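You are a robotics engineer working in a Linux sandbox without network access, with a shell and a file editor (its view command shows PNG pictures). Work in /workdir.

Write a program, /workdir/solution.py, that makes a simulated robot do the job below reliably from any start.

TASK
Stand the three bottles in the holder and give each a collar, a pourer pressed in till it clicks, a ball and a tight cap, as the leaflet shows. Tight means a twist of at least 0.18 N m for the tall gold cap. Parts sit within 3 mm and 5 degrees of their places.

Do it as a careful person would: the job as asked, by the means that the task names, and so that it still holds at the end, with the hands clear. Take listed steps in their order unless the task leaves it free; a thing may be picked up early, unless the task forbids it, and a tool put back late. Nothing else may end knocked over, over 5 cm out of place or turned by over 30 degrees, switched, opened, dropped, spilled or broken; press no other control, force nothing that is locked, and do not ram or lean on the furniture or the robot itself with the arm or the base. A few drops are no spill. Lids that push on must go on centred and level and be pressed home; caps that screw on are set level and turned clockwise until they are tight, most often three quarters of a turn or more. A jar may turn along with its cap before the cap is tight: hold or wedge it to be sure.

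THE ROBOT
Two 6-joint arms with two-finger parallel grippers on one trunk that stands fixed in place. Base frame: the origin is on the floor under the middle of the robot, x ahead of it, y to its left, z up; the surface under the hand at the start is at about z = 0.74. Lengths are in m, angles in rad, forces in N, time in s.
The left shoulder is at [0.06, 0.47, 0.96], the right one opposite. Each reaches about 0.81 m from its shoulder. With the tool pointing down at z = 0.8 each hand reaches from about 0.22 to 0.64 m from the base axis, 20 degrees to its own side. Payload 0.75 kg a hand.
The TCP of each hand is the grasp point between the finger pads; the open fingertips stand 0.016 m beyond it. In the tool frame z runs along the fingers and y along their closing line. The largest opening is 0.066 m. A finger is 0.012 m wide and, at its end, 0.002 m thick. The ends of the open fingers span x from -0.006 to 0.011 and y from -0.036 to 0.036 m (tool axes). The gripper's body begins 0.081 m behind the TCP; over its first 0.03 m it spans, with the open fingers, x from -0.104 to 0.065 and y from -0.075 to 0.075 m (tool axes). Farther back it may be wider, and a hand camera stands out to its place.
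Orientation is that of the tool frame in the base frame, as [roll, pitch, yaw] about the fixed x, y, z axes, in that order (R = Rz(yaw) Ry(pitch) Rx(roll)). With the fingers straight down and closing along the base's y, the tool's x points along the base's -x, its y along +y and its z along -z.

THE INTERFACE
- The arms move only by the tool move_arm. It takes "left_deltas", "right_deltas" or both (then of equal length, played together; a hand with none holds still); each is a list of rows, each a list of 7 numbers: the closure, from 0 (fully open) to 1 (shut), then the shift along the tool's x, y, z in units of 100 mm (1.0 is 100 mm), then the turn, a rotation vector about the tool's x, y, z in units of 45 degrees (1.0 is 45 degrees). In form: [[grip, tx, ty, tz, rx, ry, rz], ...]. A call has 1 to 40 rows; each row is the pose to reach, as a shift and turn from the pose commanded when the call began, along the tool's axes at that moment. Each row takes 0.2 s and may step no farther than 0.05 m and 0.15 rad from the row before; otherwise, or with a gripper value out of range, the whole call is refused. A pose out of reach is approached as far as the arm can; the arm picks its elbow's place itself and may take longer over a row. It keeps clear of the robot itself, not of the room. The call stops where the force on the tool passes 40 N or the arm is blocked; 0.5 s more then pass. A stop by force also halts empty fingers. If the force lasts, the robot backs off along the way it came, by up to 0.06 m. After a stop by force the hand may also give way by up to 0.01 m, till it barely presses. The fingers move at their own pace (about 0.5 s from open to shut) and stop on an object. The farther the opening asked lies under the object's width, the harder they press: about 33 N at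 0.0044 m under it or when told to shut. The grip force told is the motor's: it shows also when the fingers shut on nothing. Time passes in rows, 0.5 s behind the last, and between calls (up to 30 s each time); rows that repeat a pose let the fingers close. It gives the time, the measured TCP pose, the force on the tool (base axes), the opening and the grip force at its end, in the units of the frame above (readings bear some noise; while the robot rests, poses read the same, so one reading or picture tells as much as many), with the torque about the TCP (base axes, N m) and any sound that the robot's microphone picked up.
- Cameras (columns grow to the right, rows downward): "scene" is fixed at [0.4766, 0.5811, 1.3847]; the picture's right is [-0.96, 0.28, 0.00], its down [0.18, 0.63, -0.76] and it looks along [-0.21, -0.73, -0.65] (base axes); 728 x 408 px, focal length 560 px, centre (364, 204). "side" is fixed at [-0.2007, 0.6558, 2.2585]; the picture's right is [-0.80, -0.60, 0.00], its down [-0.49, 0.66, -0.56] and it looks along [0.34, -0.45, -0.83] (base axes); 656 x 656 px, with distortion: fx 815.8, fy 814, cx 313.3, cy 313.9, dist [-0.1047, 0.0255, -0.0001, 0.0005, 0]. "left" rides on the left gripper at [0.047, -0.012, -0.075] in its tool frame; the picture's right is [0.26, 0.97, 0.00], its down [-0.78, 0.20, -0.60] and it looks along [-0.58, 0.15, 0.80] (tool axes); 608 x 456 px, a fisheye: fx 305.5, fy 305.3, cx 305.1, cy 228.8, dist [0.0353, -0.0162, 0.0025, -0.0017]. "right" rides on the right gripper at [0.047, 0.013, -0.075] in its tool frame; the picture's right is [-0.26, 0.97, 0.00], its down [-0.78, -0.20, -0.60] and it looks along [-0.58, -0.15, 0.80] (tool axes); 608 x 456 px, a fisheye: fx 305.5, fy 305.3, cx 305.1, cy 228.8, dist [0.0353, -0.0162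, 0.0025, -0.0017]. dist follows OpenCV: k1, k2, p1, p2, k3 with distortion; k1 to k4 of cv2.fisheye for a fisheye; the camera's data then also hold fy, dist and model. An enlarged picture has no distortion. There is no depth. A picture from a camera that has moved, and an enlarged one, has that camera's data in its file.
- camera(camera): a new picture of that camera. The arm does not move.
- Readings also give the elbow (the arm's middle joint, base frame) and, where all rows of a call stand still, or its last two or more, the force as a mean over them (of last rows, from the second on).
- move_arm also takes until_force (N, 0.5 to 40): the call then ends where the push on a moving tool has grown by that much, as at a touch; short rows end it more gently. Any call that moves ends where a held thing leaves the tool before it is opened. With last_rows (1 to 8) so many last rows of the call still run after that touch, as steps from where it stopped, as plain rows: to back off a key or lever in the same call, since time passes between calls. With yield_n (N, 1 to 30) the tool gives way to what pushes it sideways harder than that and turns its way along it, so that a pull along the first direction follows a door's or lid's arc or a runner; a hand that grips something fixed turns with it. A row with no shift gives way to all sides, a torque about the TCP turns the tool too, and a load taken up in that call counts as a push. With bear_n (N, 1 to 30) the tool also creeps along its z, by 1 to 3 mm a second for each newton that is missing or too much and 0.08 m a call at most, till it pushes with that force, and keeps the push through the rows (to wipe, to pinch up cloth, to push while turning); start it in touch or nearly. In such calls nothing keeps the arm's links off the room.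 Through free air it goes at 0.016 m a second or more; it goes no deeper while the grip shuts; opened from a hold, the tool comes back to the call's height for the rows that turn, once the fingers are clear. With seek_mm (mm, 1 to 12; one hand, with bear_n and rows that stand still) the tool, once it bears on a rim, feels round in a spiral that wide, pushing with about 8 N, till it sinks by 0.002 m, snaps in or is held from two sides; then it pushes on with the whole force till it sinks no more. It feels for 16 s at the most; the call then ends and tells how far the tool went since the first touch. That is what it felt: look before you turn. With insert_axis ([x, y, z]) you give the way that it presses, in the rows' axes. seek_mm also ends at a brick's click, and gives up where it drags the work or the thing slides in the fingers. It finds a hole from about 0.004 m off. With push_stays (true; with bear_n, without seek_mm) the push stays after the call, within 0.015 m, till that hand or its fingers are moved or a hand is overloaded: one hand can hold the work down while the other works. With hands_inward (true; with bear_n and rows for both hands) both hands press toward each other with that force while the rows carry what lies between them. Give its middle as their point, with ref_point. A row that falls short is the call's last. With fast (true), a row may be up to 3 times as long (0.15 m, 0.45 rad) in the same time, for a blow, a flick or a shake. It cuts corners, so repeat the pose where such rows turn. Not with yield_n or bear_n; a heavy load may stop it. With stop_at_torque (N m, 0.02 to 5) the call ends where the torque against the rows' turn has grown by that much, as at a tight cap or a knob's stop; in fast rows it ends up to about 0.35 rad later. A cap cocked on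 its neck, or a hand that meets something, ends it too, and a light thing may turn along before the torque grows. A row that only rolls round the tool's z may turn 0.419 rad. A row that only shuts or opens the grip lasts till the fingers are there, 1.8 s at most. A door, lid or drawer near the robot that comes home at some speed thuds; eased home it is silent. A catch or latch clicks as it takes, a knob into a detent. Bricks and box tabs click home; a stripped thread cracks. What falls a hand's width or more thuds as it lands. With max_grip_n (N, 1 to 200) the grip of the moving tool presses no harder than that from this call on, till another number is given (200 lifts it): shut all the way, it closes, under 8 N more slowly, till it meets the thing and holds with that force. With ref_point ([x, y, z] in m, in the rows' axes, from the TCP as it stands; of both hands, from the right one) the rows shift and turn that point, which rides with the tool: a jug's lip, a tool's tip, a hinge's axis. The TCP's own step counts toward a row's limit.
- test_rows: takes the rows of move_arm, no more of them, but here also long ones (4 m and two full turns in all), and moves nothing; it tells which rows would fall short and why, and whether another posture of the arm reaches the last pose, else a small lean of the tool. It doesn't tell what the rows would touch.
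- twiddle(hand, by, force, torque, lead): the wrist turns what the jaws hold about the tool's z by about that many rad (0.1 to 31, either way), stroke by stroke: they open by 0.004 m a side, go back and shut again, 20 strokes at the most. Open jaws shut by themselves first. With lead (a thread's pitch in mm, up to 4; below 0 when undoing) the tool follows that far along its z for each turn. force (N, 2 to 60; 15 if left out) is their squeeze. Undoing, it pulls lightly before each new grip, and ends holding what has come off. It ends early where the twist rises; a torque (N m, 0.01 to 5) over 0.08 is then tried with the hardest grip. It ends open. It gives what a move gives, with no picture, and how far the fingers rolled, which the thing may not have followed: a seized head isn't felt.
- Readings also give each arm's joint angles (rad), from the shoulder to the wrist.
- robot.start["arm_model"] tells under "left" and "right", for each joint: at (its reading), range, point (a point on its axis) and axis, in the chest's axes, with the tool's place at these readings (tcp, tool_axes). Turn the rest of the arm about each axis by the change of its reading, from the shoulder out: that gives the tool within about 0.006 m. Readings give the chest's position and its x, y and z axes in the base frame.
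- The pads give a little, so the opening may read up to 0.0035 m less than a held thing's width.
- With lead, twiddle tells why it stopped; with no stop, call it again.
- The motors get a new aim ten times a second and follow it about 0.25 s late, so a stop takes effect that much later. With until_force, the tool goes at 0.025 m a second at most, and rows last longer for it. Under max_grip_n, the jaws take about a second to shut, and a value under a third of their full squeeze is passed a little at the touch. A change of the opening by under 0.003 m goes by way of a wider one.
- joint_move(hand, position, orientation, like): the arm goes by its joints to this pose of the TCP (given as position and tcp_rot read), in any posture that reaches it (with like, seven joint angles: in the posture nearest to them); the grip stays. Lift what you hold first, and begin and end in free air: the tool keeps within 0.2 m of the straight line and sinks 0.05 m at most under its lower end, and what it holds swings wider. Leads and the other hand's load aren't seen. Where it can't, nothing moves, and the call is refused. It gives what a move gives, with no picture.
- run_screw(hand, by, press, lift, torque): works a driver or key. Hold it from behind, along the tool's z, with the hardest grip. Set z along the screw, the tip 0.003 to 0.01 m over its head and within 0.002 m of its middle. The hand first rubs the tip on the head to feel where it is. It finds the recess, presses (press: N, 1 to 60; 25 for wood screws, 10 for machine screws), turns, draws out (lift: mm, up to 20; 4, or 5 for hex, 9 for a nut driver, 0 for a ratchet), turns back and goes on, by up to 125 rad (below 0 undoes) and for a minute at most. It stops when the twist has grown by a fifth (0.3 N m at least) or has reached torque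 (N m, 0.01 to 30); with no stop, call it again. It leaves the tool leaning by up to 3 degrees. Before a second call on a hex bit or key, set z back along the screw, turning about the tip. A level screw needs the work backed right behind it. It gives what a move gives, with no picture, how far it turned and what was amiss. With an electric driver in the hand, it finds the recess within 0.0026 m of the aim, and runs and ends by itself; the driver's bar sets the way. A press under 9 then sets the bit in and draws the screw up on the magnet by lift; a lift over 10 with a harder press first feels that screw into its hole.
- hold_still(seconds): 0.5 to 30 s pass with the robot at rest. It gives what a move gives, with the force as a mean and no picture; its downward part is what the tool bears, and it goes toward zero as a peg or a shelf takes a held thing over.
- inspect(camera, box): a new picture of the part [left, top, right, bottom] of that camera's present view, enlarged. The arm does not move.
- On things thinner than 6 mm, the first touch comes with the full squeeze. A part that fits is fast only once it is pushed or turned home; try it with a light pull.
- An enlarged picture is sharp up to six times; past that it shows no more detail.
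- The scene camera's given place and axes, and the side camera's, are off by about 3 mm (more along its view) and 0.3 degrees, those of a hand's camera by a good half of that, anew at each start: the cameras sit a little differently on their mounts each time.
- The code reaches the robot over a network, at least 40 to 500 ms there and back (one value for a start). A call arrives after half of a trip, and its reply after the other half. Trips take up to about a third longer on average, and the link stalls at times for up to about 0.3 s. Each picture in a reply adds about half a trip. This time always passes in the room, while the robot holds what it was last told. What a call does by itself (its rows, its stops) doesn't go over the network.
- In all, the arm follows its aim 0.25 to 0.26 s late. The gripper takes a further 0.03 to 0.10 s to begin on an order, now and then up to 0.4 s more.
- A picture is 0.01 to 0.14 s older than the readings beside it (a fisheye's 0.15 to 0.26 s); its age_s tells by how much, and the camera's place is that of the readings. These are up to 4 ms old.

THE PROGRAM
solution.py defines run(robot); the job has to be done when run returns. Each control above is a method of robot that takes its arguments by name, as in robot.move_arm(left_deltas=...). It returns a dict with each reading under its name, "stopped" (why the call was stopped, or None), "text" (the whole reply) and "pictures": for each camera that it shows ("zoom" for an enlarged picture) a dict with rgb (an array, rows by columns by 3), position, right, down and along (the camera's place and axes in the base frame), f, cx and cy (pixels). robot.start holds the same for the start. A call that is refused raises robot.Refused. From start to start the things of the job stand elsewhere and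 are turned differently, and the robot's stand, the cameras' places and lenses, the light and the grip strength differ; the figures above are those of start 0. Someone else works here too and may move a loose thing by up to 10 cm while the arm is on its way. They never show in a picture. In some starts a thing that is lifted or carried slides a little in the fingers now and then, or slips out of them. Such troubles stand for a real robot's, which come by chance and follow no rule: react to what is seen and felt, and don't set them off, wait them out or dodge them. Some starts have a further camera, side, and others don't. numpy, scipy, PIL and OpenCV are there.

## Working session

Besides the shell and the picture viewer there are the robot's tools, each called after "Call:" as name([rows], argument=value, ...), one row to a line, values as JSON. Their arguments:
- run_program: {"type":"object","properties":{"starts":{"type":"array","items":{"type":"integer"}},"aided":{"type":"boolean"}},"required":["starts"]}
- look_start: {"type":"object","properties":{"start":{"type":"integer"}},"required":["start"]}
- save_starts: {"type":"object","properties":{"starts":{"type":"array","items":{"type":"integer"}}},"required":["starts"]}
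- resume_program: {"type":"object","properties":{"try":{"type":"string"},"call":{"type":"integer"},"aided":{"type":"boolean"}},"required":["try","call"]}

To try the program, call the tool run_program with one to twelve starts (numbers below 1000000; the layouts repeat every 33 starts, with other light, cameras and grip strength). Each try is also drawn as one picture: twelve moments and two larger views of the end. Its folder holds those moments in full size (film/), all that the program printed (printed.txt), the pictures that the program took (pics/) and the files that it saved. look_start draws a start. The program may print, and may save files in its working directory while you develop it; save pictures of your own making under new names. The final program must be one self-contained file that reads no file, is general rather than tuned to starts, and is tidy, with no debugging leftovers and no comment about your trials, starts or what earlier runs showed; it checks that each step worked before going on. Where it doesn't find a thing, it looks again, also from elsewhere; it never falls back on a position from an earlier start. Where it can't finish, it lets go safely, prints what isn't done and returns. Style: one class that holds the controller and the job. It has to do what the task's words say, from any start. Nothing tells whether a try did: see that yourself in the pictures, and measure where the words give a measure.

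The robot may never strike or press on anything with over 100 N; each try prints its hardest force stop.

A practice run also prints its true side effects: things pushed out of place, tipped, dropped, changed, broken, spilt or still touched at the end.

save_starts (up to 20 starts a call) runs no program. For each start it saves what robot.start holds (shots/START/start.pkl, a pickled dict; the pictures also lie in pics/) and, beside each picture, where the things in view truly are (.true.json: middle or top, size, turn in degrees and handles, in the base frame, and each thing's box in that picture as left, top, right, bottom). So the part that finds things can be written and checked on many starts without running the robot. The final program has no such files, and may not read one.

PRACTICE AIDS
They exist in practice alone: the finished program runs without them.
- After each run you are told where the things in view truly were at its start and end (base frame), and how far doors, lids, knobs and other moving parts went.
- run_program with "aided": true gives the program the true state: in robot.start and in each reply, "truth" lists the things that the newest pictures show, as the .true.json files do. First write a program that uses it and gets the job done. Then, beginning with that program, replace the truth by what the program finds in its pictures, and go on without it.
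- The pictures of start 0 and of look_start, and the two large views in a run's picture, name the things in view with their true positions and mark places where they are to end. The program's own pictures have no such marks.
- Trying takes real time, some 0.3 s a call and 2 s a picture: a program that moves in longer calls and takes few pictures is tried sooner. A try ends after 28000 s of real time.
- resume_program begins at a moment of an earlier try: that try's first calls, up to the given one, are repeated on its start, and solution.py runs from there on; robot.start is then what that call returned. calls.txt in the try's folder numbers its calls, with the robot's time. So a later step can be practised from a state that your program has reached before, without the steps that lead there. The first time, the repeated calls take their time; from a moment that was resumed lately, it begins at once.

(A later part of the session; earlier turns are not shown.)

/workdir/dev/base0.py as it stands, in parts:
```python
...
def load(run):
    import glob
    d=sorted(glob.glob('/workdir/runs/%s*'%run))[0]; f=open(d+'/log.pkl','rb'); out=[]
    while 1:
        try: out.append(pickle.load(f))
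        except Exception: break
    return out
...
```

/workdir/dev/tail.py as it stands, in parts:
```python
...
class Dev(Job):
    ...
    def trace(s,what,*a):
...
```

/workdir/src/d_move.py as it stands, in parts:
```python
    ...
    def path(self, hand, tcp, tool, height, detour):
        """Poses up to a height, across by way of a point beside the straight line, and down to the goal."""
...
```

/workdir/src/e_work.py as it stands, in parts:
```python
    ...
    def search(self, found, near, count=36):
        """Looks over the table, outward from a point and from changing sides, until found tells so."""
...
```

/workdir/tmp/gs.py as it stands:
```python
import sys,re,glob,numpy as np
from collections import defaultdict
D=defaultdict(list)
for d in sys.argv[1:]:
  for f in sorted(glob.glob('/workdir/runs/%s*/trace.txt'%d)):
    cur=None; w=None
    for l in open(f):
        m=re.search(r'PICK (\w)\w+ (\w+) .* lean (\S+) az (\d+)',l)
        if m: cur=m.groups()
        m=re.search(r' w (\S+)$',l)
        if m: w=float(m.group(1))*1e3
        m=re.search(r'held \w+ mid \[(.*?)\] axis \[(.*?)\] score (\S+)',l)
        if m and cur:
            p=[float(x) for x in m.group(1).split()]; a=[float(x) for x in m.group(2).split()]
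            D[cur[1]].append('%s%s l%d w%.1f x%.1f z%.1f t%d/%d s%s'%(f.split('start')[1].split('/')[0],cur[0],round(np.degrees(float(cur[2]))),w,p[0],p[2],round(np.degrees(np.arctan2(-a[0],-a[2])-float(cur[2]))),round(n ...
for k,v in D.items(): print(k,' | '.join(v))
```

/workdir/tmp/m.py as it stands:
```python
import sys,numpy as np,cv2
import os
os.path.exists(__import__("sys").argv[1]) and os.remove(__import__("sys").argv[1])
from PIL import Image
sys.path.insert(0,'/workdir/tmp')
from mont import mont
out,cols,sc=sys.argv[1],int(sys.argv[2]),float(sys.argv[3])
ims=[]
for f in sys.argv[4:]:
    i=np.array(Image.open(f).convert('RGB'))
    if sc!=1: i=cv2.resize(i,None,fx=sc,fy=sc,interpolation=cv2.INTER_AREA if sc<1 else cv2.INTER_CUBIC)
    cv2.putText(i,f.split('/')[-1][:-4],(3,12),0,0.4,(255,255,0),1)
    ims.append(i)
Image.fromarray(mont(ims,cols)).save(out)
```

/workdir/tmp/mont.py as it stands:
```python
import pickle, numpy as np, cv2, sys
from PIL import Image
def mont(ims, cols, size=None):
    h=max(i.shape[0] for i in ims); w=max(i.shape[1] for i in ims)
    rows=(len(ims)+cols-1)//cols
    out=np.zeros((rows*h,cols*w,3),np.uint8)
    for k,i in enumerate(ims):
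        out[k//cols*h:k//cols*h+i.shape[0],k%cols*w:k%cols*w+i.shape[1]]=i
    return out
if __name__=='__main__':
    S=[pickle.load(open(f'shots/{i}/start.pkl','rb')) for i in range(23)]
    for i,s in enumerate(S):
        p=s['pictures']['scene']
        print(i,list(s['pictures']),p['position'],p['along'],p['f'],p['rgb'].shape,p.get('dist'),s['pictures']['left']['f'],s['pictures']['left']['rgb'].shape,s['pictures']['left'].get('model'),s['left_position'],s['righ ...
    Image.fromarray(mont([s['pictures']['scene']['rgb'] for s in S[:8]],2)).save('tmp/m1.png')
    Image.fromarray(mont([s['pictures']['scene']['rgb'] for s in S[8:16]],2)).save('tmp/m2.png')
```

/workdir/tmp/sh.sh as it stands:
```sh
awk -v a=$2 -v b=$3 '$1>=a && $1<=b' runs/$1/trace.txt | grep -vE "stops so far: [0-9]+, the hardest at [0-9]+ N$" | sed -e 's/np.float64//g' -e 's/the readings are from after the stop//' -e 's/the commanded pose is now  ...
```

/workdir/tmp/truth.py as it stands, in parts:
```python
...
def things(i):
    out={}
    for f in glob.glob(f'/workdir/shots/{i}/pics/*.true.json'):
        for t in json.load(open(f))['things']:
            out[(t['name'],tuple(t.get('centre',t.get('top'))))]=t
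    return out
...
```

```bash
cd /workdir && python tmp/m.py tmp/m1.png 2 1 runs/023_start6/v024.jpg runs/023_start6/v026.jpg runs/023_start6/v030.jpg runs/023_start6/v032.jpg && ls runs/023_start6/film | head -3; cat shots/6/pics/*scene.true.json | python -c "
import json,sys
for t in json.load(sys.stdin): print(t)" | cut -c1-260
```

```text
00_0s.png
01_23s.png
02_62s.png
time_s
things
```

View /workdir/tmp/m1.png

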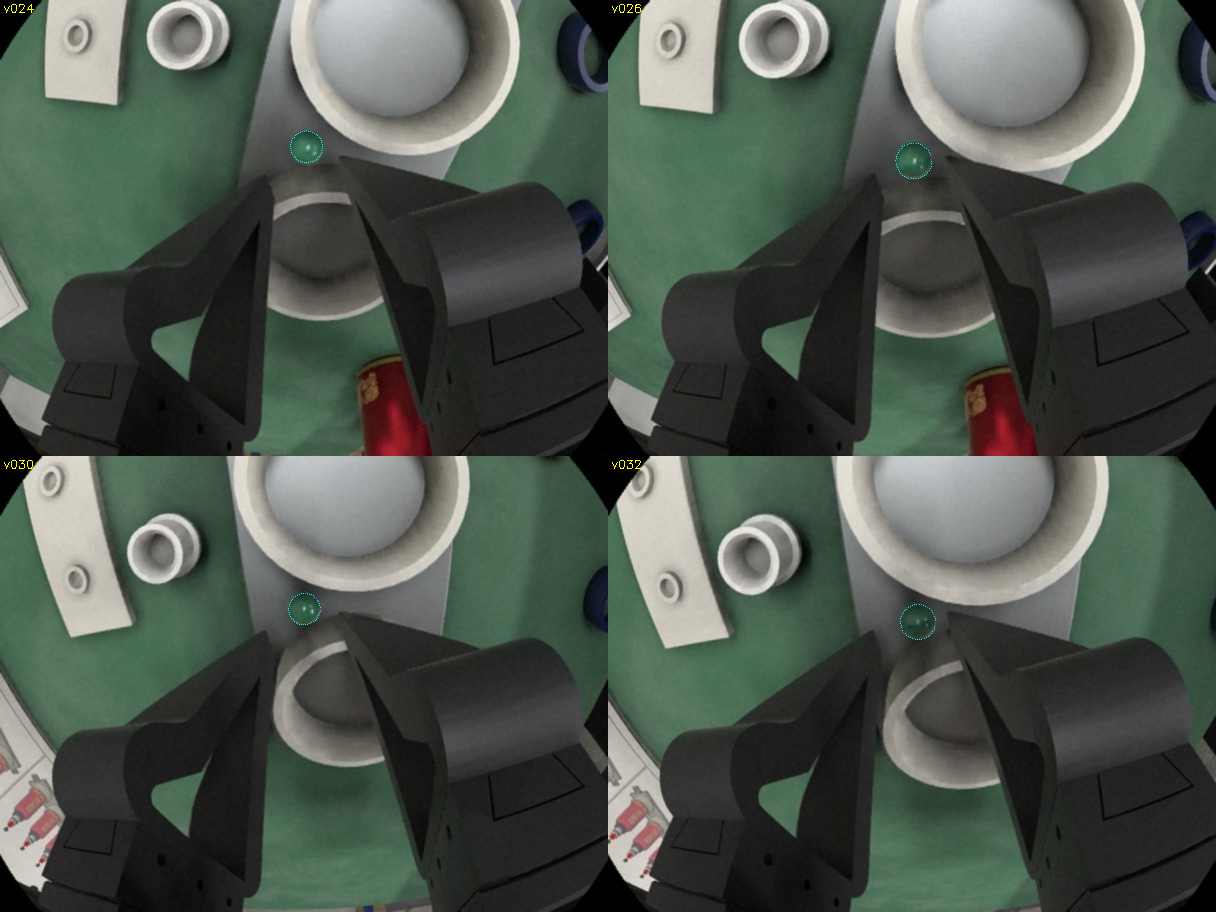

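```bash
cd /workdir && cat tmp/truth.py; python - <<'E'
import sys; sys.path[:0]=['tmp']
from truth import things
for t in things(6): print(t)
E
```

```text
import json,glob,numpy as np
def things(i):
    out={}
    for f in glob.glob(f'/workdir/shots/{i}/pics/*.true.json'):
        for t in json.load(open(f))['things']:
            out[(t['name'],tuple(t.get('centre',t.get('top'))))]=t
    return out
if __name__=='__main__':
    A={}
    for i in range(23):
        T=things(i)
        s=''
        for n in ['ball rest','small red bottle','valve ball']:
            s+=' | '+n[-4:]+' '+' '.join('(%.2f,%.2f%s)'%(c[0],c[1],(',%.3f'%c[2] if n=='valve ball' and c[2]>0.747 else (',%d'%T[(m,c)]['yaw'] if n=='ball rest' else ''))) for m,c in T if m==n)
        print(i,len(T),s)
        for (n,c),t in T.items(): A.setdefault(n,[]).append(list(c)+t['size']+[t.get('tilt',0)])
    for n,a in A.items():
        a=np.array(a); print(n,len(a),a.min(0),a.max(0))
('small red bottle', (0.306, 0.024, 0.815))
('neck collar', (0.249, -0.154, 0.746))
('valve ball', (0.512, 0.074, 0.746))
('small red bottle', (0.257, 0.116, 0.815))
('neck collar', (0.317, -0.243, 0.746))
('valve ball', (0.43, -0.151, 0.752))
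('small red bottle', (0.595, 0.175, 0.815))
('neck collar', (0.501, -0.491, 0.746))
('valve ball', (0.389, -0.332, 0.752))
('pourer', (0.573, -0.391, 0.753))
('tall gold cap', (0.293, -0.395, 0.759))
('pourer', (0.406, -0.557, 0.753))
('tall gold cap', (0.372, -0.486, 0.759))
('pourer', (0.48, -0.184, 0.753))
('tall gold cap', (0.255, -0.5, 0.759))
('ball rest', (0.535, -0.23, 0.744))
```

```bash
cd /workdir && cat > tmp/wd.py <<'E'
import sys,glob,re
for f in sorted(glob.glob('/workdir/runs/%s*/trace.txt'%sys.argv[1])):
    cur=[];out=[]
    for l in open(f):
        m=re.search(r'^(\d+) .*turn az (\S+) tilt (\S+) twist (\S+) lag (\S+) push (\S+)',l)
        if not m: continue
        r=re.search(r'rel (\S+)',l); rel=float(r.group(1)) if r else float('nan')
        n,az,tilt,tw,push=m.group(1),float(m.group(2)),float(m.group(3)),float(m.group(4)),m.group(6)
        if push=='7': last=(rel,tw)
        if push=='5': cur.append((tilt,tw,rel))
        if push=='3' and cur:
            out.append('@%s n%d tilt%.2f tw%.2f>%.2f rel %.0f>%.0f'%(n,len(cur),cur[-1][0],last[1],max(c[1] for c in cur),last[0],rel)); cur=[]
    print(f.split('/')[-2][4:],' | '.join(out))
E
python tmp/wd.py 023; for s in 1 2 3 4 10 19 22; do echo "== $s"; grep SETBACK runs/023_start$s/trace.txt | cut -c1-90; done; python tmp/gs.py 023
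```

```text
start1 @381 n7 tilt0.20 tw0.07>0.48 rel 118>124 | @470 n10 tilt0.18 tw0.07>0.55 rel 74>82 | @617 n10 tilt0.18 tw0.08>0.44 rel 236>244
start10 @481 n5 tilt0.16 tw0.06>0.55 rel 185>192 | @584 n14 tilt0.20 tw0.08>0.42 rel 281>286 | @681 n14 tilt0.20 tw0.06>0.45 rel 183>189
start19 @410 n8 tilt0.15 tw0.15>0.54 rel 339>346 | @498 n9 tilt0.16 tw0.11>0.43 rel 230>238 | @582 n8 tilt0.20 tw0.17>0.47 rel 356>2
start2 @361 n10 tilt0.19 tw0.14>0.48 rel 55>62 | @445 n7 tilt0.20 tw-0.00>0.46 rel 234>240 | @526 n7 tilt0.20 tw0.12>0.49 rel 231>239
start22 @412 n4 tilt0.16 tw0.08>0.57 rel 149>158 | @496 n8 tilt0.20 tw0.14>0.48 rel 93>100 | @605 n11 tilt0.19 tw0.09>0.43 rel 90>97
start3 @376 n13 tilt0.20 tw0.09>0.45 rel 91>97 | @467 n10 tilt0.18 tw0.01>0.42 rel 184>192 | @559 n12 tilt0.20 tw0.07>0.41 rel 305>311
start4 @424 n7 tilt0.19 tw0.05>0.47 rel 346>354 | @510 n8 tilt0.20 tw0.13>0.45 rel 213>221 | @595 n9 tilt0.20 tw-0.01>0.47 rel 350>359
start6 
== 1
525 788/1235 SETBACK something is in the way of the right hand
== 2
== 3
109 178/278 SETBACK a collar is not where it was
== 4
40 107/161 SETBACK a ball needs another grip
156 306/426 SETBACK a collar needs another grip
316 562/759 SETBACK a ball needs another grip
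== 10
75 145/224 SETBACK a bottle did not go in
85 157/242 SETBACK a bottle did not go in
95 169/259 SETBACK a bottle did not go in
361 532/736 SETBACK a ball needs another grip
== 19
161 269/400 SETBACK a collar needs another grip
288 451/630 SETBACK a ball needs another grip
309 481/668 SETBACK a ball needs another grip
== 22
122 216/316 SETBACK a bottle did not go in
cap 1r l0 w33.8 x3.4 z10.2 t-1/0 s.79 | 1r l0 w34.2 x5.1 z11.4 t0/0 s.80 | 1r l0 w33.5 x5.9 z13.0 t0/0 s.68 | 1r l8 w33.8 x4.2 z10.6 t-1/0 s.79 | 10r l0 w34.1 x4.9 z10.5 t0/0 s.81 | 10r l8 w33.7 x5.3 z13.3 t0/0 s.80 | 10r l-20 w34.1 x3.9 z11.5 t0/1 s.75 | 19r l0 w33.7 x5.6 z9.3 t0/0 s.80 | 19r l0 w33.3 x5.3 z12.4 t-1/0 s.70 | 19r l-10 w33.3 x4.0 z12.2 t0/-1 s.73 | 2r l0 w33.2 x5.5 z12.6 t0/0 s.73 | 2r l0 w34.0 x3.0 z9.7 t0/0 s.81 | 2r l0 w34.2 x5.9 z11.9 t0/0 s.73 | 22r l0 w34.1 x3.3 z11.5 t0/0 s.81 | 22r l0 w33.9 x3.3 z9.7 t-1/0 s.74 | 22r l-20 w33.3 x2.5 z11.7 t-2/0 s.74 | 3r l0 w33.8 x4.1 z11.9 t0/0 s.81 | 3r l0 w34.2 x4.2 z11.5 t-1/0 s.72 | 3r l-10 w33.5 x4.3 z11.4 t0/0 s.72 | 4r l0 w33.4 x2.3 z11.1 t0/0 s.85 | 4r l0 w34.3 x2.6 z10.9 t0/0 s.80 | 4r l0 w34.0 x4.6 z11.7 t-1/0 s.73
bottle 1r l0 w25.9 x4.1 z11.6 t0/0 s.62 | 1l l8 w26.3 x3.5 z12.2 t0/0 s.62 | 1l l32 w26.3 x4.8 z12.5 t0/0 s.48 | 10r l24 w26.6 x4.8 z12.2 t0/0 s.55 | 10l l40 w26.4 x3.3 z11.1 t0/-1 s.45 | 10r l0 w26.4 x3.7 z12.1 t0/0 s.60 | 10l l0 w26.6 x4.1 z12.1 t0/0 s.60 | 10r l0 w26.4 x3.5 z10.4 t0/0 s.60 | 19r l8 w25.8 x4.0 z9.5 t-1/0 s.54 | 19l l16 w25.8 x2.5 z12.0 t0/0 s.55 | 19l l0 w26.2 x4.3 z10.7 t0/0 s.62 | 19r l0 w25.8 x4.1 z12.6 t0/-1 s.58 | 2r l0 w26.4 x3.0 z13.5 t0/1 s.65 | 2r l-20 w26.4 x5.1 z9.1 t0/0 s.60 | 2l l24 w25.8 x3.7 z11.6 t0/0 s.45 | 22l l24 w26.1 x3.8 z12.0 t0/0 s.40 | 22r l32 w26.5 x5.4 z12.0 t0/0 s.43 | 22r l40 w26.2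 x4.7 z10.6 t1/0 s.43 | 3r l0 w26.2 x4.9 z10.7 t0/0 s.63 | 3r l32 w26.5 x2.3 z10.4 t-1/0 s.50 | 3l l32 w26.5 x4.8 z12.1 t0/0 s.45 | 4r l8 w26.5 x5.6 z13.6 t0/0 s.57 | 4l l16 w26.0 x4.1 z13.0 t0/0 s.59 | 4r l16 w26.5 x2.8 z10.6 t-1/0 s.54
collar 1r l0 w39.2 x5.8 z12.1 t0/0 s.72 | 1r l8 w39.2 x3.0 z11.9 t0/0 s.74 | 1r l0 w38.2 x3.5 z17.6 t-1/0 s.73 | 10r l0 w39.4 x4.5 z11.8 t-1/0 s.73 | 10r l-10 w38.3 x4.6 z11.9 t0/1 s.71 | 10r l-10 w39.4 x4.9 z10.1 t0/0 s.76 | 19r l0 w38.8 x3.1 z11.3 t-1/0 s.67 | 19r l-10 w39.1 x4.6 z10.5 t0/1 s.70 | 19r l16 w38.8 x3.4 z12.1 t-1/1 s.77 | 2r l0 w38.8 x4.2 z11.8 t-1/0 s.71 | 2r l-10 w39.0 x4.6 z10.3 t0/1 s.69 | 2r l16 w39.2 x4.9 z12.1 t1/0 s.84 | 22r l0 w38.2 x3.3 z12.0 t-1/0 s.71 | 22r l0 w38.3 x4.2 z11.2 t-1/0 s.71 | 22r l8 w39.0 x5.3 z14.3 t0/0 s.76 | 3r l0 w39.3 x4.9 z12.4 t0/0 s.70 | 3r l16 w38.8 x3.6 z10.8 t0/0 s.80 | 3r l0 w39.3 x4.8 z12.2 t0/0 s.75 | 4r l0 w38.4 x3.1 z11.5 t0/0 s.72 | 4r l-10 w38.4 x4.2 z12.0 t0/0 s.69 | 4r l0 w39.1 x3.8 z11.6 t-1/0 s.74
pourer 1r l0 w21.2 x5.5 z10.7 t1/1 s.62 | 1r l-20 w20.5 x4.1 z11.4 t1/-1 s.67 | 1r l-20 w21.2 x4.1 z12.2 t0/0 s.76 | 10r l0 w20.7 x3.4 z10.9 t4/0 s.59 | 10r l0 w21.3 x2.4 z12.9 t5/0 s.64 | 10r l0 w20.7 x3.1 z12.4 t0/1 s.55 | 19r l0 w20.7 x3.7 z13.3 t5/-2 s.56 | 19r l0 w20.7 x3.7 z14.3 t5/-1 s.57 | 19l l24 w20.7 x4.5 z12.7 t0/1 s.71 | 2r l0 w21.2 x3.8 z11.7 t4/-2 s.64 | 2r l0 w20.4 x4.3 z11.0 t0/1 s.57 | 2r l0 w21.2 x5.0 z10.2 t0/2 s.64 | 22r l24 w21.3 x3.6 z12.3 t0/1 s.73 | 22r l0 w21.2 x3.6 z11.9 t0/0 s.57 | 22r l0 w21.3 x4.9 z12.4 t1/0 s.57 | 22r l16 w20.5 x3.8 z12.8 t0/0 s.60 | 3r l0 w21.3 x3.6 z9.9 t0/1 s.60 | 3r l-20 w20.9 x3.3 z11.7 t1/0 s.74 | 3r l16 w21.1 x1.3 z10.5 t-1/0 s.60 | 4r l-10 w20.9 x4.2 z12.1 t1/1 s.69 | 4r l0 w20.9 x1.5 z14.3 t4/-3 s.63 | 4r l8 w20.7 x3.3 z11.0 t1/0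 s.62
ball 1r l0 w11.9 x3.6 z11.9 t0/0 s.69 | 1l l-10 w11.5 x3.8 z14.3 t0/0 s.50 | 1r l16 w11.9 x3.4 z10.9 t0/0 s.62 | 10r l0 w11.9 x2.8 z13.9 t0/0 s.71 | 10r l0 w11.9 x1.6 z12.2 t0/0 s.51 | 10r l0 w11.9 x3.6 z14.5 t0/0 s.58 | 10r l32 w11.9 x3.3 z12.8 t0/0 s.64 | 19r l0 w11.9 x3.5 z14.6 t0/0 s.58 | 19r l0 w11.9 x4.5 z12.9 t0/0 s.57 | 19r l-20 w11.6 x3.2 z11.9 t0/0 s.62 | 19r l24 w11.9 x5.5 z11.9 t0/0 s.63 | 2r l0 w11.8 x3.4 z12.5 t0/0 s.76 | 2r l0 w11.8 x3.1 z12.5 t0/0 s.65 | 2r l-20 w11.8 x3.6 z12.5 t0/0 s.64 | 22r l24 w11.8 x2.0 z13.9 t0/0 s.59 | 22r l0 w11.8 x2.2 z12.4 t0/0 s.58 | 22r l8 w11.8 x3.7 z14.6 t0/0 s.65 | 22r l8 w11.9 x3.7 z12.5 t0/0 s.57 | 3r l8 w11.9 x4.3 z10.8 t0/0 s.55 | 3r l0 w11.7 x3.1 z12.2 t0/0 s.75 | 3r l0 w11.9 x4.3 z11.6 t0/0 s.59 | 3r l8 w11.7 x4.0 z11.9 t0/0 s.73 | 4r l0 w12.0 x4.9 z11.4 t0/0 s.72 | 4r l0 w12.0 x2.7 z14.9 t0/0 s.60 | 4r l0 w12.0 x3.9 z11.4 t0/0 s.57 | 4r l0 w12.0 x5.5 z12.0 t0/0 s.52 | 4r l8 w12.0 x3.7 z12.6 t0/0 s.53
```

```bash
cd /workdir && grep "turn az" runs/023_start10/trace.txt | grep -v "push None" | awk '$1>490 && $1<590' | sed 's/  */ /g' | cut -c1-190; sh tmp/sh.sh 023_start10 62 106 | grep -v follow
```

```text
523 793/1131 turn az -2.17 tilt 0.000 twist 0.02 lag 0.011 push 7 Fz 1.9 [-2.5 -0.1 -1.3] 0.033 bottle -54.0 tilt 0 cap [0.459, -0.108, 0.903] rel 55.0
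532 820/1171 turn az -2.17 tilt 0.000 twist 0.05 lag 0.013 push 7 Fz 5.3 [-2.1 -0. -0.4] 0.033 bottle -72.0 tilt 0 cap [0.459, -0.108, 0.901] rel 7.0
541 846/1219 turn az -2.17 tilt 0.000 twist 0.04 lag 0.011 push 7 Fz 5.4 [-2.2 -0.4 -0.2] 0.0332 bottle -129.0 tilt 1 cap [0.458, -0.109, 0.899] rel 281.0
548 858/1237 turn az -2.17 tilt 0.000 twist 0.08 lag 0.009 push 7 Fz 4.1 [-2.2 0.4 0.7] 0.0334 bottle 148.0 tilt 0 cap [0.459, -0.108, 0.899] rel 281.0
556 872/1255 turn az 1.26 tilt 0.140 twist 0.03 lag 0.009 push 5 Fz 3.0 [ 12.1 -13.1 2.9] 0.0341 bottle 145.0 tilt 7 cap [0.473, -0.12, 0.901] rel 281.0
558 873/1259 turn az 1.19 tilt 0.152 twist 0.21 lag 0.022 push 5 Fz 3.6 [ 12.3 -13.5 2.8] 0.0341 bottle 145.0 tilt 7 cap [0.473, -0.12, 0.901] rel 283.0
560 874/1263 turn az 1.12 tilt 0.164 twist 0.19 lag 0.016 push 5 Fz 4.0 [ 13.1 -13.6 2.5] 0.0341 bottle 145.0 tilt 8 cap [0.474, -0.12, 0.901] rel 283.0
562 875/1267 turn az 1.05 tilt 0.176 twist 0.15 lag 0.013 push 5 Fz 6.8 [ 13.6 -13.5 2. ] 0.0339 bottle 145.0 tilt 8 cap [0.475, -0.119, 0.901] rel 284.0
564 877/1272 turn az 0.98 tilt 0.188 twist 0.21 lag 0.024 push 5 Fz 11.8 [ 13.7 -14.1 1.9] 0.0334 bottle 144.0 tilt 8 cap [0.476, -0.119, 0.901] rel 283.0
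566 878/1276 turn az 0.91 tilt 0.200 twist 0.20 lag 0.023 push 5 Fz 5.3 [ 13.9 -15.2 1.8] 0.0334 bottle 144.0 tilt 8 cap [0.477, -0.12, 0.901] rel 283.0
568 879/1280 turn az 0.84 tilt 0.200 twist 0.27 lag 0.029 push 5 Fz 4.4 [ 13.6 -15.8 1.7] 0.0334 bottle 144.0 tilt 9 cap [0.478, -0.12, 0.901] rel 285.0
570 880/1284 turn az 0.77 tilt 0.200 twist 0.33 lag 0.027 push 5 Fz 5.4 [ 13.7 -15.9 1.7] 0.0337 bottle 144.0 tilt 9 cap [0.479, -0.119, 0.901] rel 286.0
572 881/1288 turn az 0.70 tilt 0.200 twist 0.34 lag 0.030 push 5 Fz 5.6 [ 13.8 -15.5 2. ] 0.0337 bottle 143.0 tilt 9 cap [0.48, -0.119, 0.901] rel 286.0
574 883/1292 turn az 0.63 tilt 0.200 twist 0.16 lag 0.018 push 5 Fz 13.9 [ 13.9 -14.9 2. ] 0.0334 bottle 143.0 tilt 9 cap [0.481, -0.118, 0.901] rel 286.0
576 884/1296 turn az 0.56 tilt 0.200 twist 0.24 lag 0.022 push 5 Fz 14.7 [ 13.3 -14.6 2.1] 0.033 bottle 142.0 tilt 10 cap [0.482, -0.118, 0.901] rel 285.0
578 885/1301 turn az 0.49 tilt 0.200 twist 0.27 lag 0.025 push 5 Fz 19.0 [ 12.8 -14.2 1.9] 0.0328 bottle 142.0 tilt 10 cap [0.482, -0.118, 0.901] rel 286.0
580 886/1305 turn az 0.42 tilt 0.200 twist 0.24 lag 0.023 push 5 Fz 7.9 [ 11.5 -14.4 2.6] 0.0326 bottle 141.0 tilt 10 cap [0.482, -0.118, 0.901] rel 285.0
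582 888/1308 turn az 0.35 tilt 0.200 twist 0.42 lag 0.036 push 5 Fz 12.5 [ 11.5 -14.1 2.6] 0.0328 bottle 141.0 tilt 10 cap [0.483, -0.118, 0.901] rel 286.0
584 890/1316 turn az 0.35 tilt 0.000 twist -0.01 lag 0.013 push 3 Fz 0.3 [-1.9 -0.5 1. ] 0.0317 bottle 140.0 tilt 4 cap [0.47, -0.105, 0.9] rel 286.0
62 128/198 spot bottle [0.539 0.141 0.741] d [-0.2 0.2 0.9] score 0.37 share 0.87 col 0.59
62 128/198 settle [-0.5 -1. -3.8]
63 130/199 settle [1. 0. 1.2]
65 132/203 DELIVER left bottle ring [ 0.461 -0.11 0.746] az -60
65 132/203 route left [ 0.369 -0.111 0.934] cost 0.30 h 0.946 via [0. 0.] gap 23 slack 0.31 dips 1 11 rows 0.0s
67 136/210 held bottle mid [ 3.3 0.2 11.1] axis [-0.642 -0.01 -0.767] score 0.45 share 0.79
67 136/210 spot ring [ 0.461 -0.11 0.746] d [ 1.3 -0.8 3.4] score 0.79 share 0.60 col 0.92
67 136/210 route left [ 0.462 -0.107 0.919] cost 0.09 h 0.931 via [0. 0.] gap 7 slack 0.06 dips 0 3 rows 0.0s
68 138/212 settle [0.9 1.7 3.7]
69 139/214 settle [0.9 3.4 2.6]
70 140/216 settle [1.8 2.5 3.4]
71 141/218 settle [ 0.4 1.2 -0.1]
72 141/219 TRUE [('bottle', [0.462, -0.11, 0.848], 23.0, 0, [0.773, 0.923])]
73 143/221 lower [ 0.8 -2. -3.4] left 25.7
74 144/222 lower [ 1.7 -3.4 -3.3] left 25.9
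75 145/224 lower [ 1.6 -2.6 -3.3] left 25.9
75 145/224 SETBACK a bottle did not go in
76 147/226 DELIVER left bottle ring [ 0.461 -0.11 0.746] az -40
76 147/226 route left [ 0.375 -0.142 0.933] cost 0.09 h 0.949 via [0. 0.] gap 21 slack 0.05 dips 1 5 rows 0.0s
78 149/231 held bottle mid [3.9 0. 9.4] axis [-0.657 0.004 -0.754] score 0.42 share 0.79
78 149/231 spot ring [ 0.461 -0.11 0.746] d [1.6 0.3 3.6] score 0.76 share 0.64 col 0.97
78 149/231 route left [ 0.462 -0.107 0.918] cost 0.09 h 0.932 via [0. 0.] gap 7 slack 0.02 dips 0 3 rows 0.0s
79 151/234 settle [-1.6 3.4 -1.3]
80 152/235 settle [-1. -1.1 1. ]
81 153/236 settle [-2.2 -0.6 0.3]
82 154/238 settle [-1. -0.2 0.2]
83 154/239 TRUE [('bottle', [0.466, -0.109, 0.847], 42.0, 1, [0.771, 0.922])]
84 156/240 lower [ 2.7 -1.2 -1.9] left 27.1
85 157/242 lower [ 1.9 -0.6 -1.9] left 27.0
85 157/242 SETBACK a bottle did not go in
86 159/244 DELIVER left bottle ring [ 0.461 -0.11 0.746] az -70
86 159/244 route left [ 0.384 -0.134 0.932] cost 0.08 h 0.949 via [0. 0.] gap 20 slack 0.10 dips 0 5 rows 0.0s
88 161/248 held bottle mid [ 4.1 -0. 8.8] axis [-0.657 -0.016 -0.754] score 0.43 share 0.78
88 161/248 spot ring [ 0.461 -0.11 0.746] d [ 0.6 -0.4 4.1] score 0.77 share 0.46 col 0.80
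88 161/248 route left [ 0.463 -0.109 0.918] cost 0.08 h 0.930 via [0. 0.] gap 7 slack 0.02 dips 0 4 rows 0.0s
89 163/250 settle [ 0.2 4. -3.7]
90 164/253 settle [0.7 2.6 0.3]
91 165/254 settle [2.2 0.6 2.2]
92 166/255 settle [0.8 0.2 1.8]
93 166/256 TRUE [('bottle', [0.463, -0.112, 0.846], 12.0, 1, [0.77, 0.921])]
94 168/258 lower [ 0.6 -1.4 -0.4] left 26.9
95 169/259 lower [ 0.7 -1.6 -0.4] left 26.8
95 169/259 SETBACK a bottle did not go in
96 170/263 DELIVER left bottle spot [ 0.344 -0.136 0.74 ] az -100
96 170/263 route left [ 0.345 -0.133 0.915] cost 0.12 h 0.957 via [0. 0.] gap 29 slack 0.07 dips 0 6 rows 0.0s
98 174/269 held bottle mid [ 4.2 -0.2 8.6] axis [-0.664 0.011 -0.747] score 0.47 share 0.78
98 174/269 route left [ 0.345 -0.134 0.889] cost 0.00 h 0.917 via [0. 0.] gap 8 slack 0.22 dips 1 3 rows 0.0s
99 176/272 settle [-1. 3.2 -4.7]
100 177/274 settle [ 0.6 4. -2.5]
101 178/275 settle [0.4 1.7 2.7]
102 180/277 settle [ 2.9 -0.9 1.2]
103 181/278 settle [-0.6 3.6 -2.9]
104 182/279 settle [ 0.7 3.9 -3.1]
105 182/280 settle [ 2.5 0.4 -1.9]
```

```bash
cd /workdir && cat > tmp/wd2.py <<'E'
import sys,glob,re,numpy as np
A=[]
for f in sorted(glob.glob('/workdir/runs/%s*/trace.txt'%sys.argv[1])):
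    R=[]
    for l in open(f):
        m=re.search(r'^(\d+) .*turn az (\S+) tilt (\S+) twist (\S+) lag (\S+) push (\S+)',l)
        if not m: continue
        r=re.search(r'rel (\S+)',l); rel=float(r.group(1)) if r else np.nan
        R.append((float(m.group(4)),float(m.group(5)),-1 if m.group(6)=='None' else int(m.group(6)),rel))
    if not R: continue
    R=np.array(R); p=np.polyfit(R[:,1],R[:,0],1)
    print(f.split('/')[-2],'free tw %.3f lag %.4f'%tuple(R[R[:,2]==-1][:,:2].mean(0)),'run tw %.3f lag %.4f'%tuple(R[R[:,2]==7][:,:2].mean(0)),'fit',p.round(3),'res %.3f'%np.std(R[:,0]-np.polyval(p,R[:,1])))
    for tw,lag,push,rel in R:
        if push==7: r0=rel; top=0
        if push==5:
            top=max(top,lag); A.append((top,(rel-r0+180)%360-180))
A=np.array(A)
for lo in np.arange(0.005,0.05,0.005):
    s=A[(A[:,0]>=lo)&(A[:,0]<lo+.005)]
    if len(s): print('%.3f n%d rel %.1f +- %.1f min %.0f'%(s[:,0].mean(),len(s),s[:,1].mean(),s[:,1].std(),s[:,1].min()))
E
python tmp/wd2.py 023
```

```text
023_start1 free tw -0.024 lag -0.0050 run tw 0.054 lag 0.0066 fit [1.1251e+01 1.1000e-02] res 0.049
023_start10 free tw -0.034 lag -0.0056 run tw 0.043 lag 0.0108 fit [ 1.1166e+01 -1.0000e-02] res 0.062
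023_start19 free tw -0.025 lag -0.0090 run tw 0.092 lag 0.0087 fit [11.347  0.059] res 0.059
023_start2 free tw -0.027 lag -0.0083 run tw 0.075 lag 0.0077 fit [10.068  0.041] res 0.068
023_start22 free tw -0.004 lag -0.0051 run tw 0.051 lag 0.0081 fit [11.178  0.019] res 0.057
023_start3 free tw -0.029 lag -0.0083 run tw 0.042 lag 0.0074 fit [11.774  0.043] res 0.064
023_start4 free tw -0.023 lag -0.0063 run tw 0.033 lag 0.0097 fit [11.043  0.016] res 0.064
0.007 n5 rel 1.0 +- 1.5 min 0
0.012 n7 rel 1.7 +- 1.5 min 0
0.017 n42 rel 3.2 +- 1.3 min 1
0.022 n28 rel 2.7 +- 1.0 min 1
0.028 n41 rel 5.2 +- 1.2 min 3
0.032 n31 rel 6.7 +- 1.0 min 5
0.036 n13 rel 7.5 +- 1.1 min 5
0.041 n6 rel 7.8 +- 0.4 min 7
```

```bash
cd /workdir && export OMP_NUM_THREADS=1 && cat dev/base0.py | sed -n '/^def load/,$p' | head -30; python - <<'E'
import sys; sys.path[:0]=['dev']
from base0 import load
import numpy as np
for r in ['020_start0','020_start18']+['023_start%d'%i for i in (1,2,3,4,10,19,22)]:
    L=load(r); g=[(x[3]['right_gripper_force'],x[3]['right_gripper_width']) for x in L if 'right_gripper_force' in x[3]]
    g=np.array(g); s=g[(g[:,1]>.031)&(g[:,1]<.035)&(g[:,0]>20)]
    print(r,len(s),np.percentile(s[:,0],[10,50,90]),np.percentile(s[:,1],[10,50,90]))
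E
```

```text
def load(run):
    import glob
    d=sorted(glob.glob('/workdir/runs/%s*'%run))[0]; f=open(d+'/log.pkl','rb'); out=[]
    while 1:
        try: out.append(pickle.load(f))
        except Exception: break
    return out
def pic_of(r,name=None):
    p=dict(r['pictures'][name] if name else list(r['pictures'].values())[0])
    if p['rgb'].ndim<3: p['rgb']=cv2.imdecode(p['rgb'],1)
    return p
class Base:
    def __init__(s,robot):
        s.robot=Logged(robot); s.r=robot.start; s.cams=dict(robot.start['pictures'])
        s.cmd={h:s.pose(h) for h in('left','right')}; s.grip={'left':0,'right':0}
        s.mount={}
        for h in s.cmd:
            p,R=s.pose(h); c=s.cams[h]
            s.mount[h]=(R.T@(c['position']-p),np.array([c['right'],c['down'],c['along']])@R)
    def pose(s,h): return np.array(s.r[h+'_position']),Rot.from_euler('xyz',s.r[h+'_tcp_rot']).as_matrix()
    def jm(s,h,p,R):
        s.r=s.robot.joint_move(hand=h,position=list(map(float,p)),orientation=list(map(float,Rot.from_matrix(R).as_euler('xyz'))),like=s.r[h+'_joint angles'])
        s.cmd[h]=(np.array(p,float),R); s.robot.note(cmd=s.cmd[h],hand=h); return s.r
    def go(s,h,p=None,R=None,grip=None,step=0.04,turn=0.14,hold=0,**kw):
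        p0,R0=s.cmd[h]; p=p0 if p is None else np.array(p,float); R=R0 if R is None else R
        if grip is not None: s.grip[h]=grip
        d=R0.T@(p-p0); w=Rot.from_matrix(R0.T@R).as_rotvec()
        n=int(max(1,np.ceil(np.linalg.norm(d)/step),np.ceil(np.linalg.norm(w)/turn)))
        rows=[[float(s.grip[h])]+list(map(float,d*k/n*10))+list(map(float,w*k/n/(np.pi/4))) for k in range(1,n+1)]
        rows+=[rows[-1]]*hold
020_start0 121 [31.6 32.9 33.3] [0.0329 0.0333 0.0339]
020_start18 140 [32.5 32.9 33.4] [0.033  0.0335 0.0338]
023_start1 113 [32.5 32.9 33.3] [0.0329 0.0335 0.0338]
023_start2 93 [26.3 27.  27.3] [0.033  0.0334 0.0338]
023_start3 32 [20.1 20.2 20.4] [0.0333 0.0338 0.034 ]
023_start4 93 [31.5 31.9 32.3] [0.0329 0.0331 0.0338]
023_start10 97 [21.5 21.9 22.3] [0.033  0.0334 0.0341]
023_start19 94 [29.96 32.   32.4 ] [0.033  0.0333 0.0337]
023_start22 101 [24.3 24.9 25.3] [0.0331 0.0335 0.0339]
```

```bash
cd /workdir && for s in 1 2 3 4 10 19 22; do grep -A40 "DELIVER .* bottle ring" runs/023_start$s/trace.txt | awk -v s=$s '/DELIVER/{if(o)print o,l; o=""; on=($0~/bottle ring/); if(on)o=s" "$4" "$NF} on&&/spot ring/{sub(/.*spot ring/,""); o=o" "$0} on&&/lower/{l=$NF} on&&/PICK/{print o,l; o=""; on=0}' | sed 's/  */ /g'; done; sh tmp/sh.sh 023_start22 112 123 | grep -v follow
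```

```text
1 right 60 [ 0.413 -0.193 0.746] d [ 0.8 -0.8 0.6] score 0.77 share 1.00 col 0.93 -0.1
1 left -60 [ 0.412 -0.008 0.746] d [0.2 0.1 1.7] score 0.75 share 0.91 col 0.55 1.0
1 left -70 [ 0.413 -0.101 0.746] d [ 0.8 -0.3 1.7] score 0.76 share 0.79 col 0.57 1.4
2 right 70 [ 0.311 -0.196 0.746] d [0.8 0.5 1.1] score 0.78 share 1.00 col 0.98 0.5
2 right -130 [ 0.31 -0.288 0.746] d [ 0.7 -0.1 2.3] score 0.71 share 0.97 col 0.94 0.6
2 left -80 [ 0.311 -0.103 0.746] d [ 3.7 -0.6 1.3] score 0.69 share 0.96 col 0.86 1.4
3 right 100 [ 0.415 -0.294 0.746] d [0.2 0.3 1.3] score 0.79 share 1.00 col 0.92 0.3
3 right 60 [ 0.415 -0.202 0.746] d [1.9 1.1 0.3] score 0.72 share 0.78 col 0.94 1.2
3 left -60 [ 0.415 -0.109 0.746] d [2.1 1.4 1.7] score 0.80 share 0.72 col 0.97 1.3
4 right 50 [ 0.359 -0.242 0.746] d [1.5 0.3 0.7] score 0.77 share 1.00 col 0.94 1.3
4 left -80 [ 0.358 -0.058 0.746] d [ 1.5 -0.9 2.2] score 0.77 share 0.90 col 0.93 1.6
4 right 50 [ 0.358 -0.15 0.746] d [ 2.5 -0.2 0.3] score 0.68 share 0.92 col 0.92 0.1
10 right 60 [ 0.46 -0.202 0.746] d [ 1.9 -0.6 0.8] score 0.75 share 0.89 col 0.94 1.6
10 left -60 [ 0.461 -0.11 0.746] d [ 1.3 -0.8 3.4] score 0.79 share 0.60 col 0.92 25.9
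10 left -40 [ 0.461 -0.11 0.746] d [1.6 0.3 3.6] score 0.76 share 0.64 col 0.97 27.0
10 left -70 [ 0.461 -0.11 0.746] d [ 0.6 -0.4 4.1] score 0.77 share 0.46 col 0.80 26.8
10 right 20 [ 0.459 -0.294 0.746] d [ 1. -0.8 1.6] score 0.76 share 1.00 col 0.89 0.9
10 right 30 [ 0.461 -0.11 0.746] d [ 0.2 -0.9 1.8] score 0.84 share 0.59 col 0.92 4.2
19 right 30 [ 0.359 -0.24 0.746] d [0.5 0.4 0.5] score 0.74 share 1.00 col 0.96 0.4
19 left -70 [ 0.36 -0.055 0.746] d [0.6 0.7 3.5] score 0.79 share 0.79 col 0.98 2.1
19 right 30 [ 0.36 -0.147 0.746] d [ 0.9 -0.8 2.5] score 0.71 share 0.66 col 0.92 1.1
22 left -50 [ 0.458 -0.058 0.746] d [ 1.7 -1.2 3.1] score 0.65 share 0.86 col 0.97 1.6
22 right 60 [ 0.459 -0.15 0.746] d [2.2 0.2 1.3] score 0.70 share 0.80 col 0.95 1.5
22 right 0 [ 0.459 -0.243 0.746] d [ 0.1 -0.2 1.6] score 0.79 share 0.54 col 0.93 24.7
22 right 60 [ 0.459 -0.243 0.746] d [ 1.4 -0.1 1.4] score 0.79 share 0.57 col 0.99 1.1
113 205/301 held bottle mid [ 4.7 -0.1 10.6] axis [-0.651 -0.004 -0.759] score 0.43 share 0.79
113 205/301 spot ring [ 0.459 -0.243 0.746] d [ 0.1 -0.2 1.6] score 0.79 share 0.54 col 0.93
113 205/301 route right [ 0.457 -0.244 0.919] cost 0.16 h 0.937 via [ 0. -0.06] gap 6 slack 0.25 dips 0 5 rows 0.0s
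114 208/304 settle [-0.5 1.6 -2. ]
115 209/305 settle [-1.4 0.4 -1.4]
116 210/306 settle [-1.5 0.1 -1.6]
117 210/307 settle [-1.9 -0.1 -1.7]
118 211/309 settle [ 0.7 0.9 -0.5]
119 211/310 TRUE [('bottle', [0.462, -0.243, 0.849], 131.0, 1, [0.774, 0.925])]
120 213/312 lower [ 2.5 0.9 -4.6] left 24.9
121 214/314 lower [ 4. 1.2 -4.6] left 25.0
122 216/316 lower [ 3. 1. -4.9] left 24.7
122 216/316 SETBACK a bottle did not go in
123 217/318 DELIVER right bottle ring [ 0.459 -0.243 0.746] az 60
123 217/318 route right [ 0.358 -0.258 0.933] cost 0.16 h 0.983 via [0. 0.] gap 34 slack 0.07 dips 1 11 rows 0.0s
```

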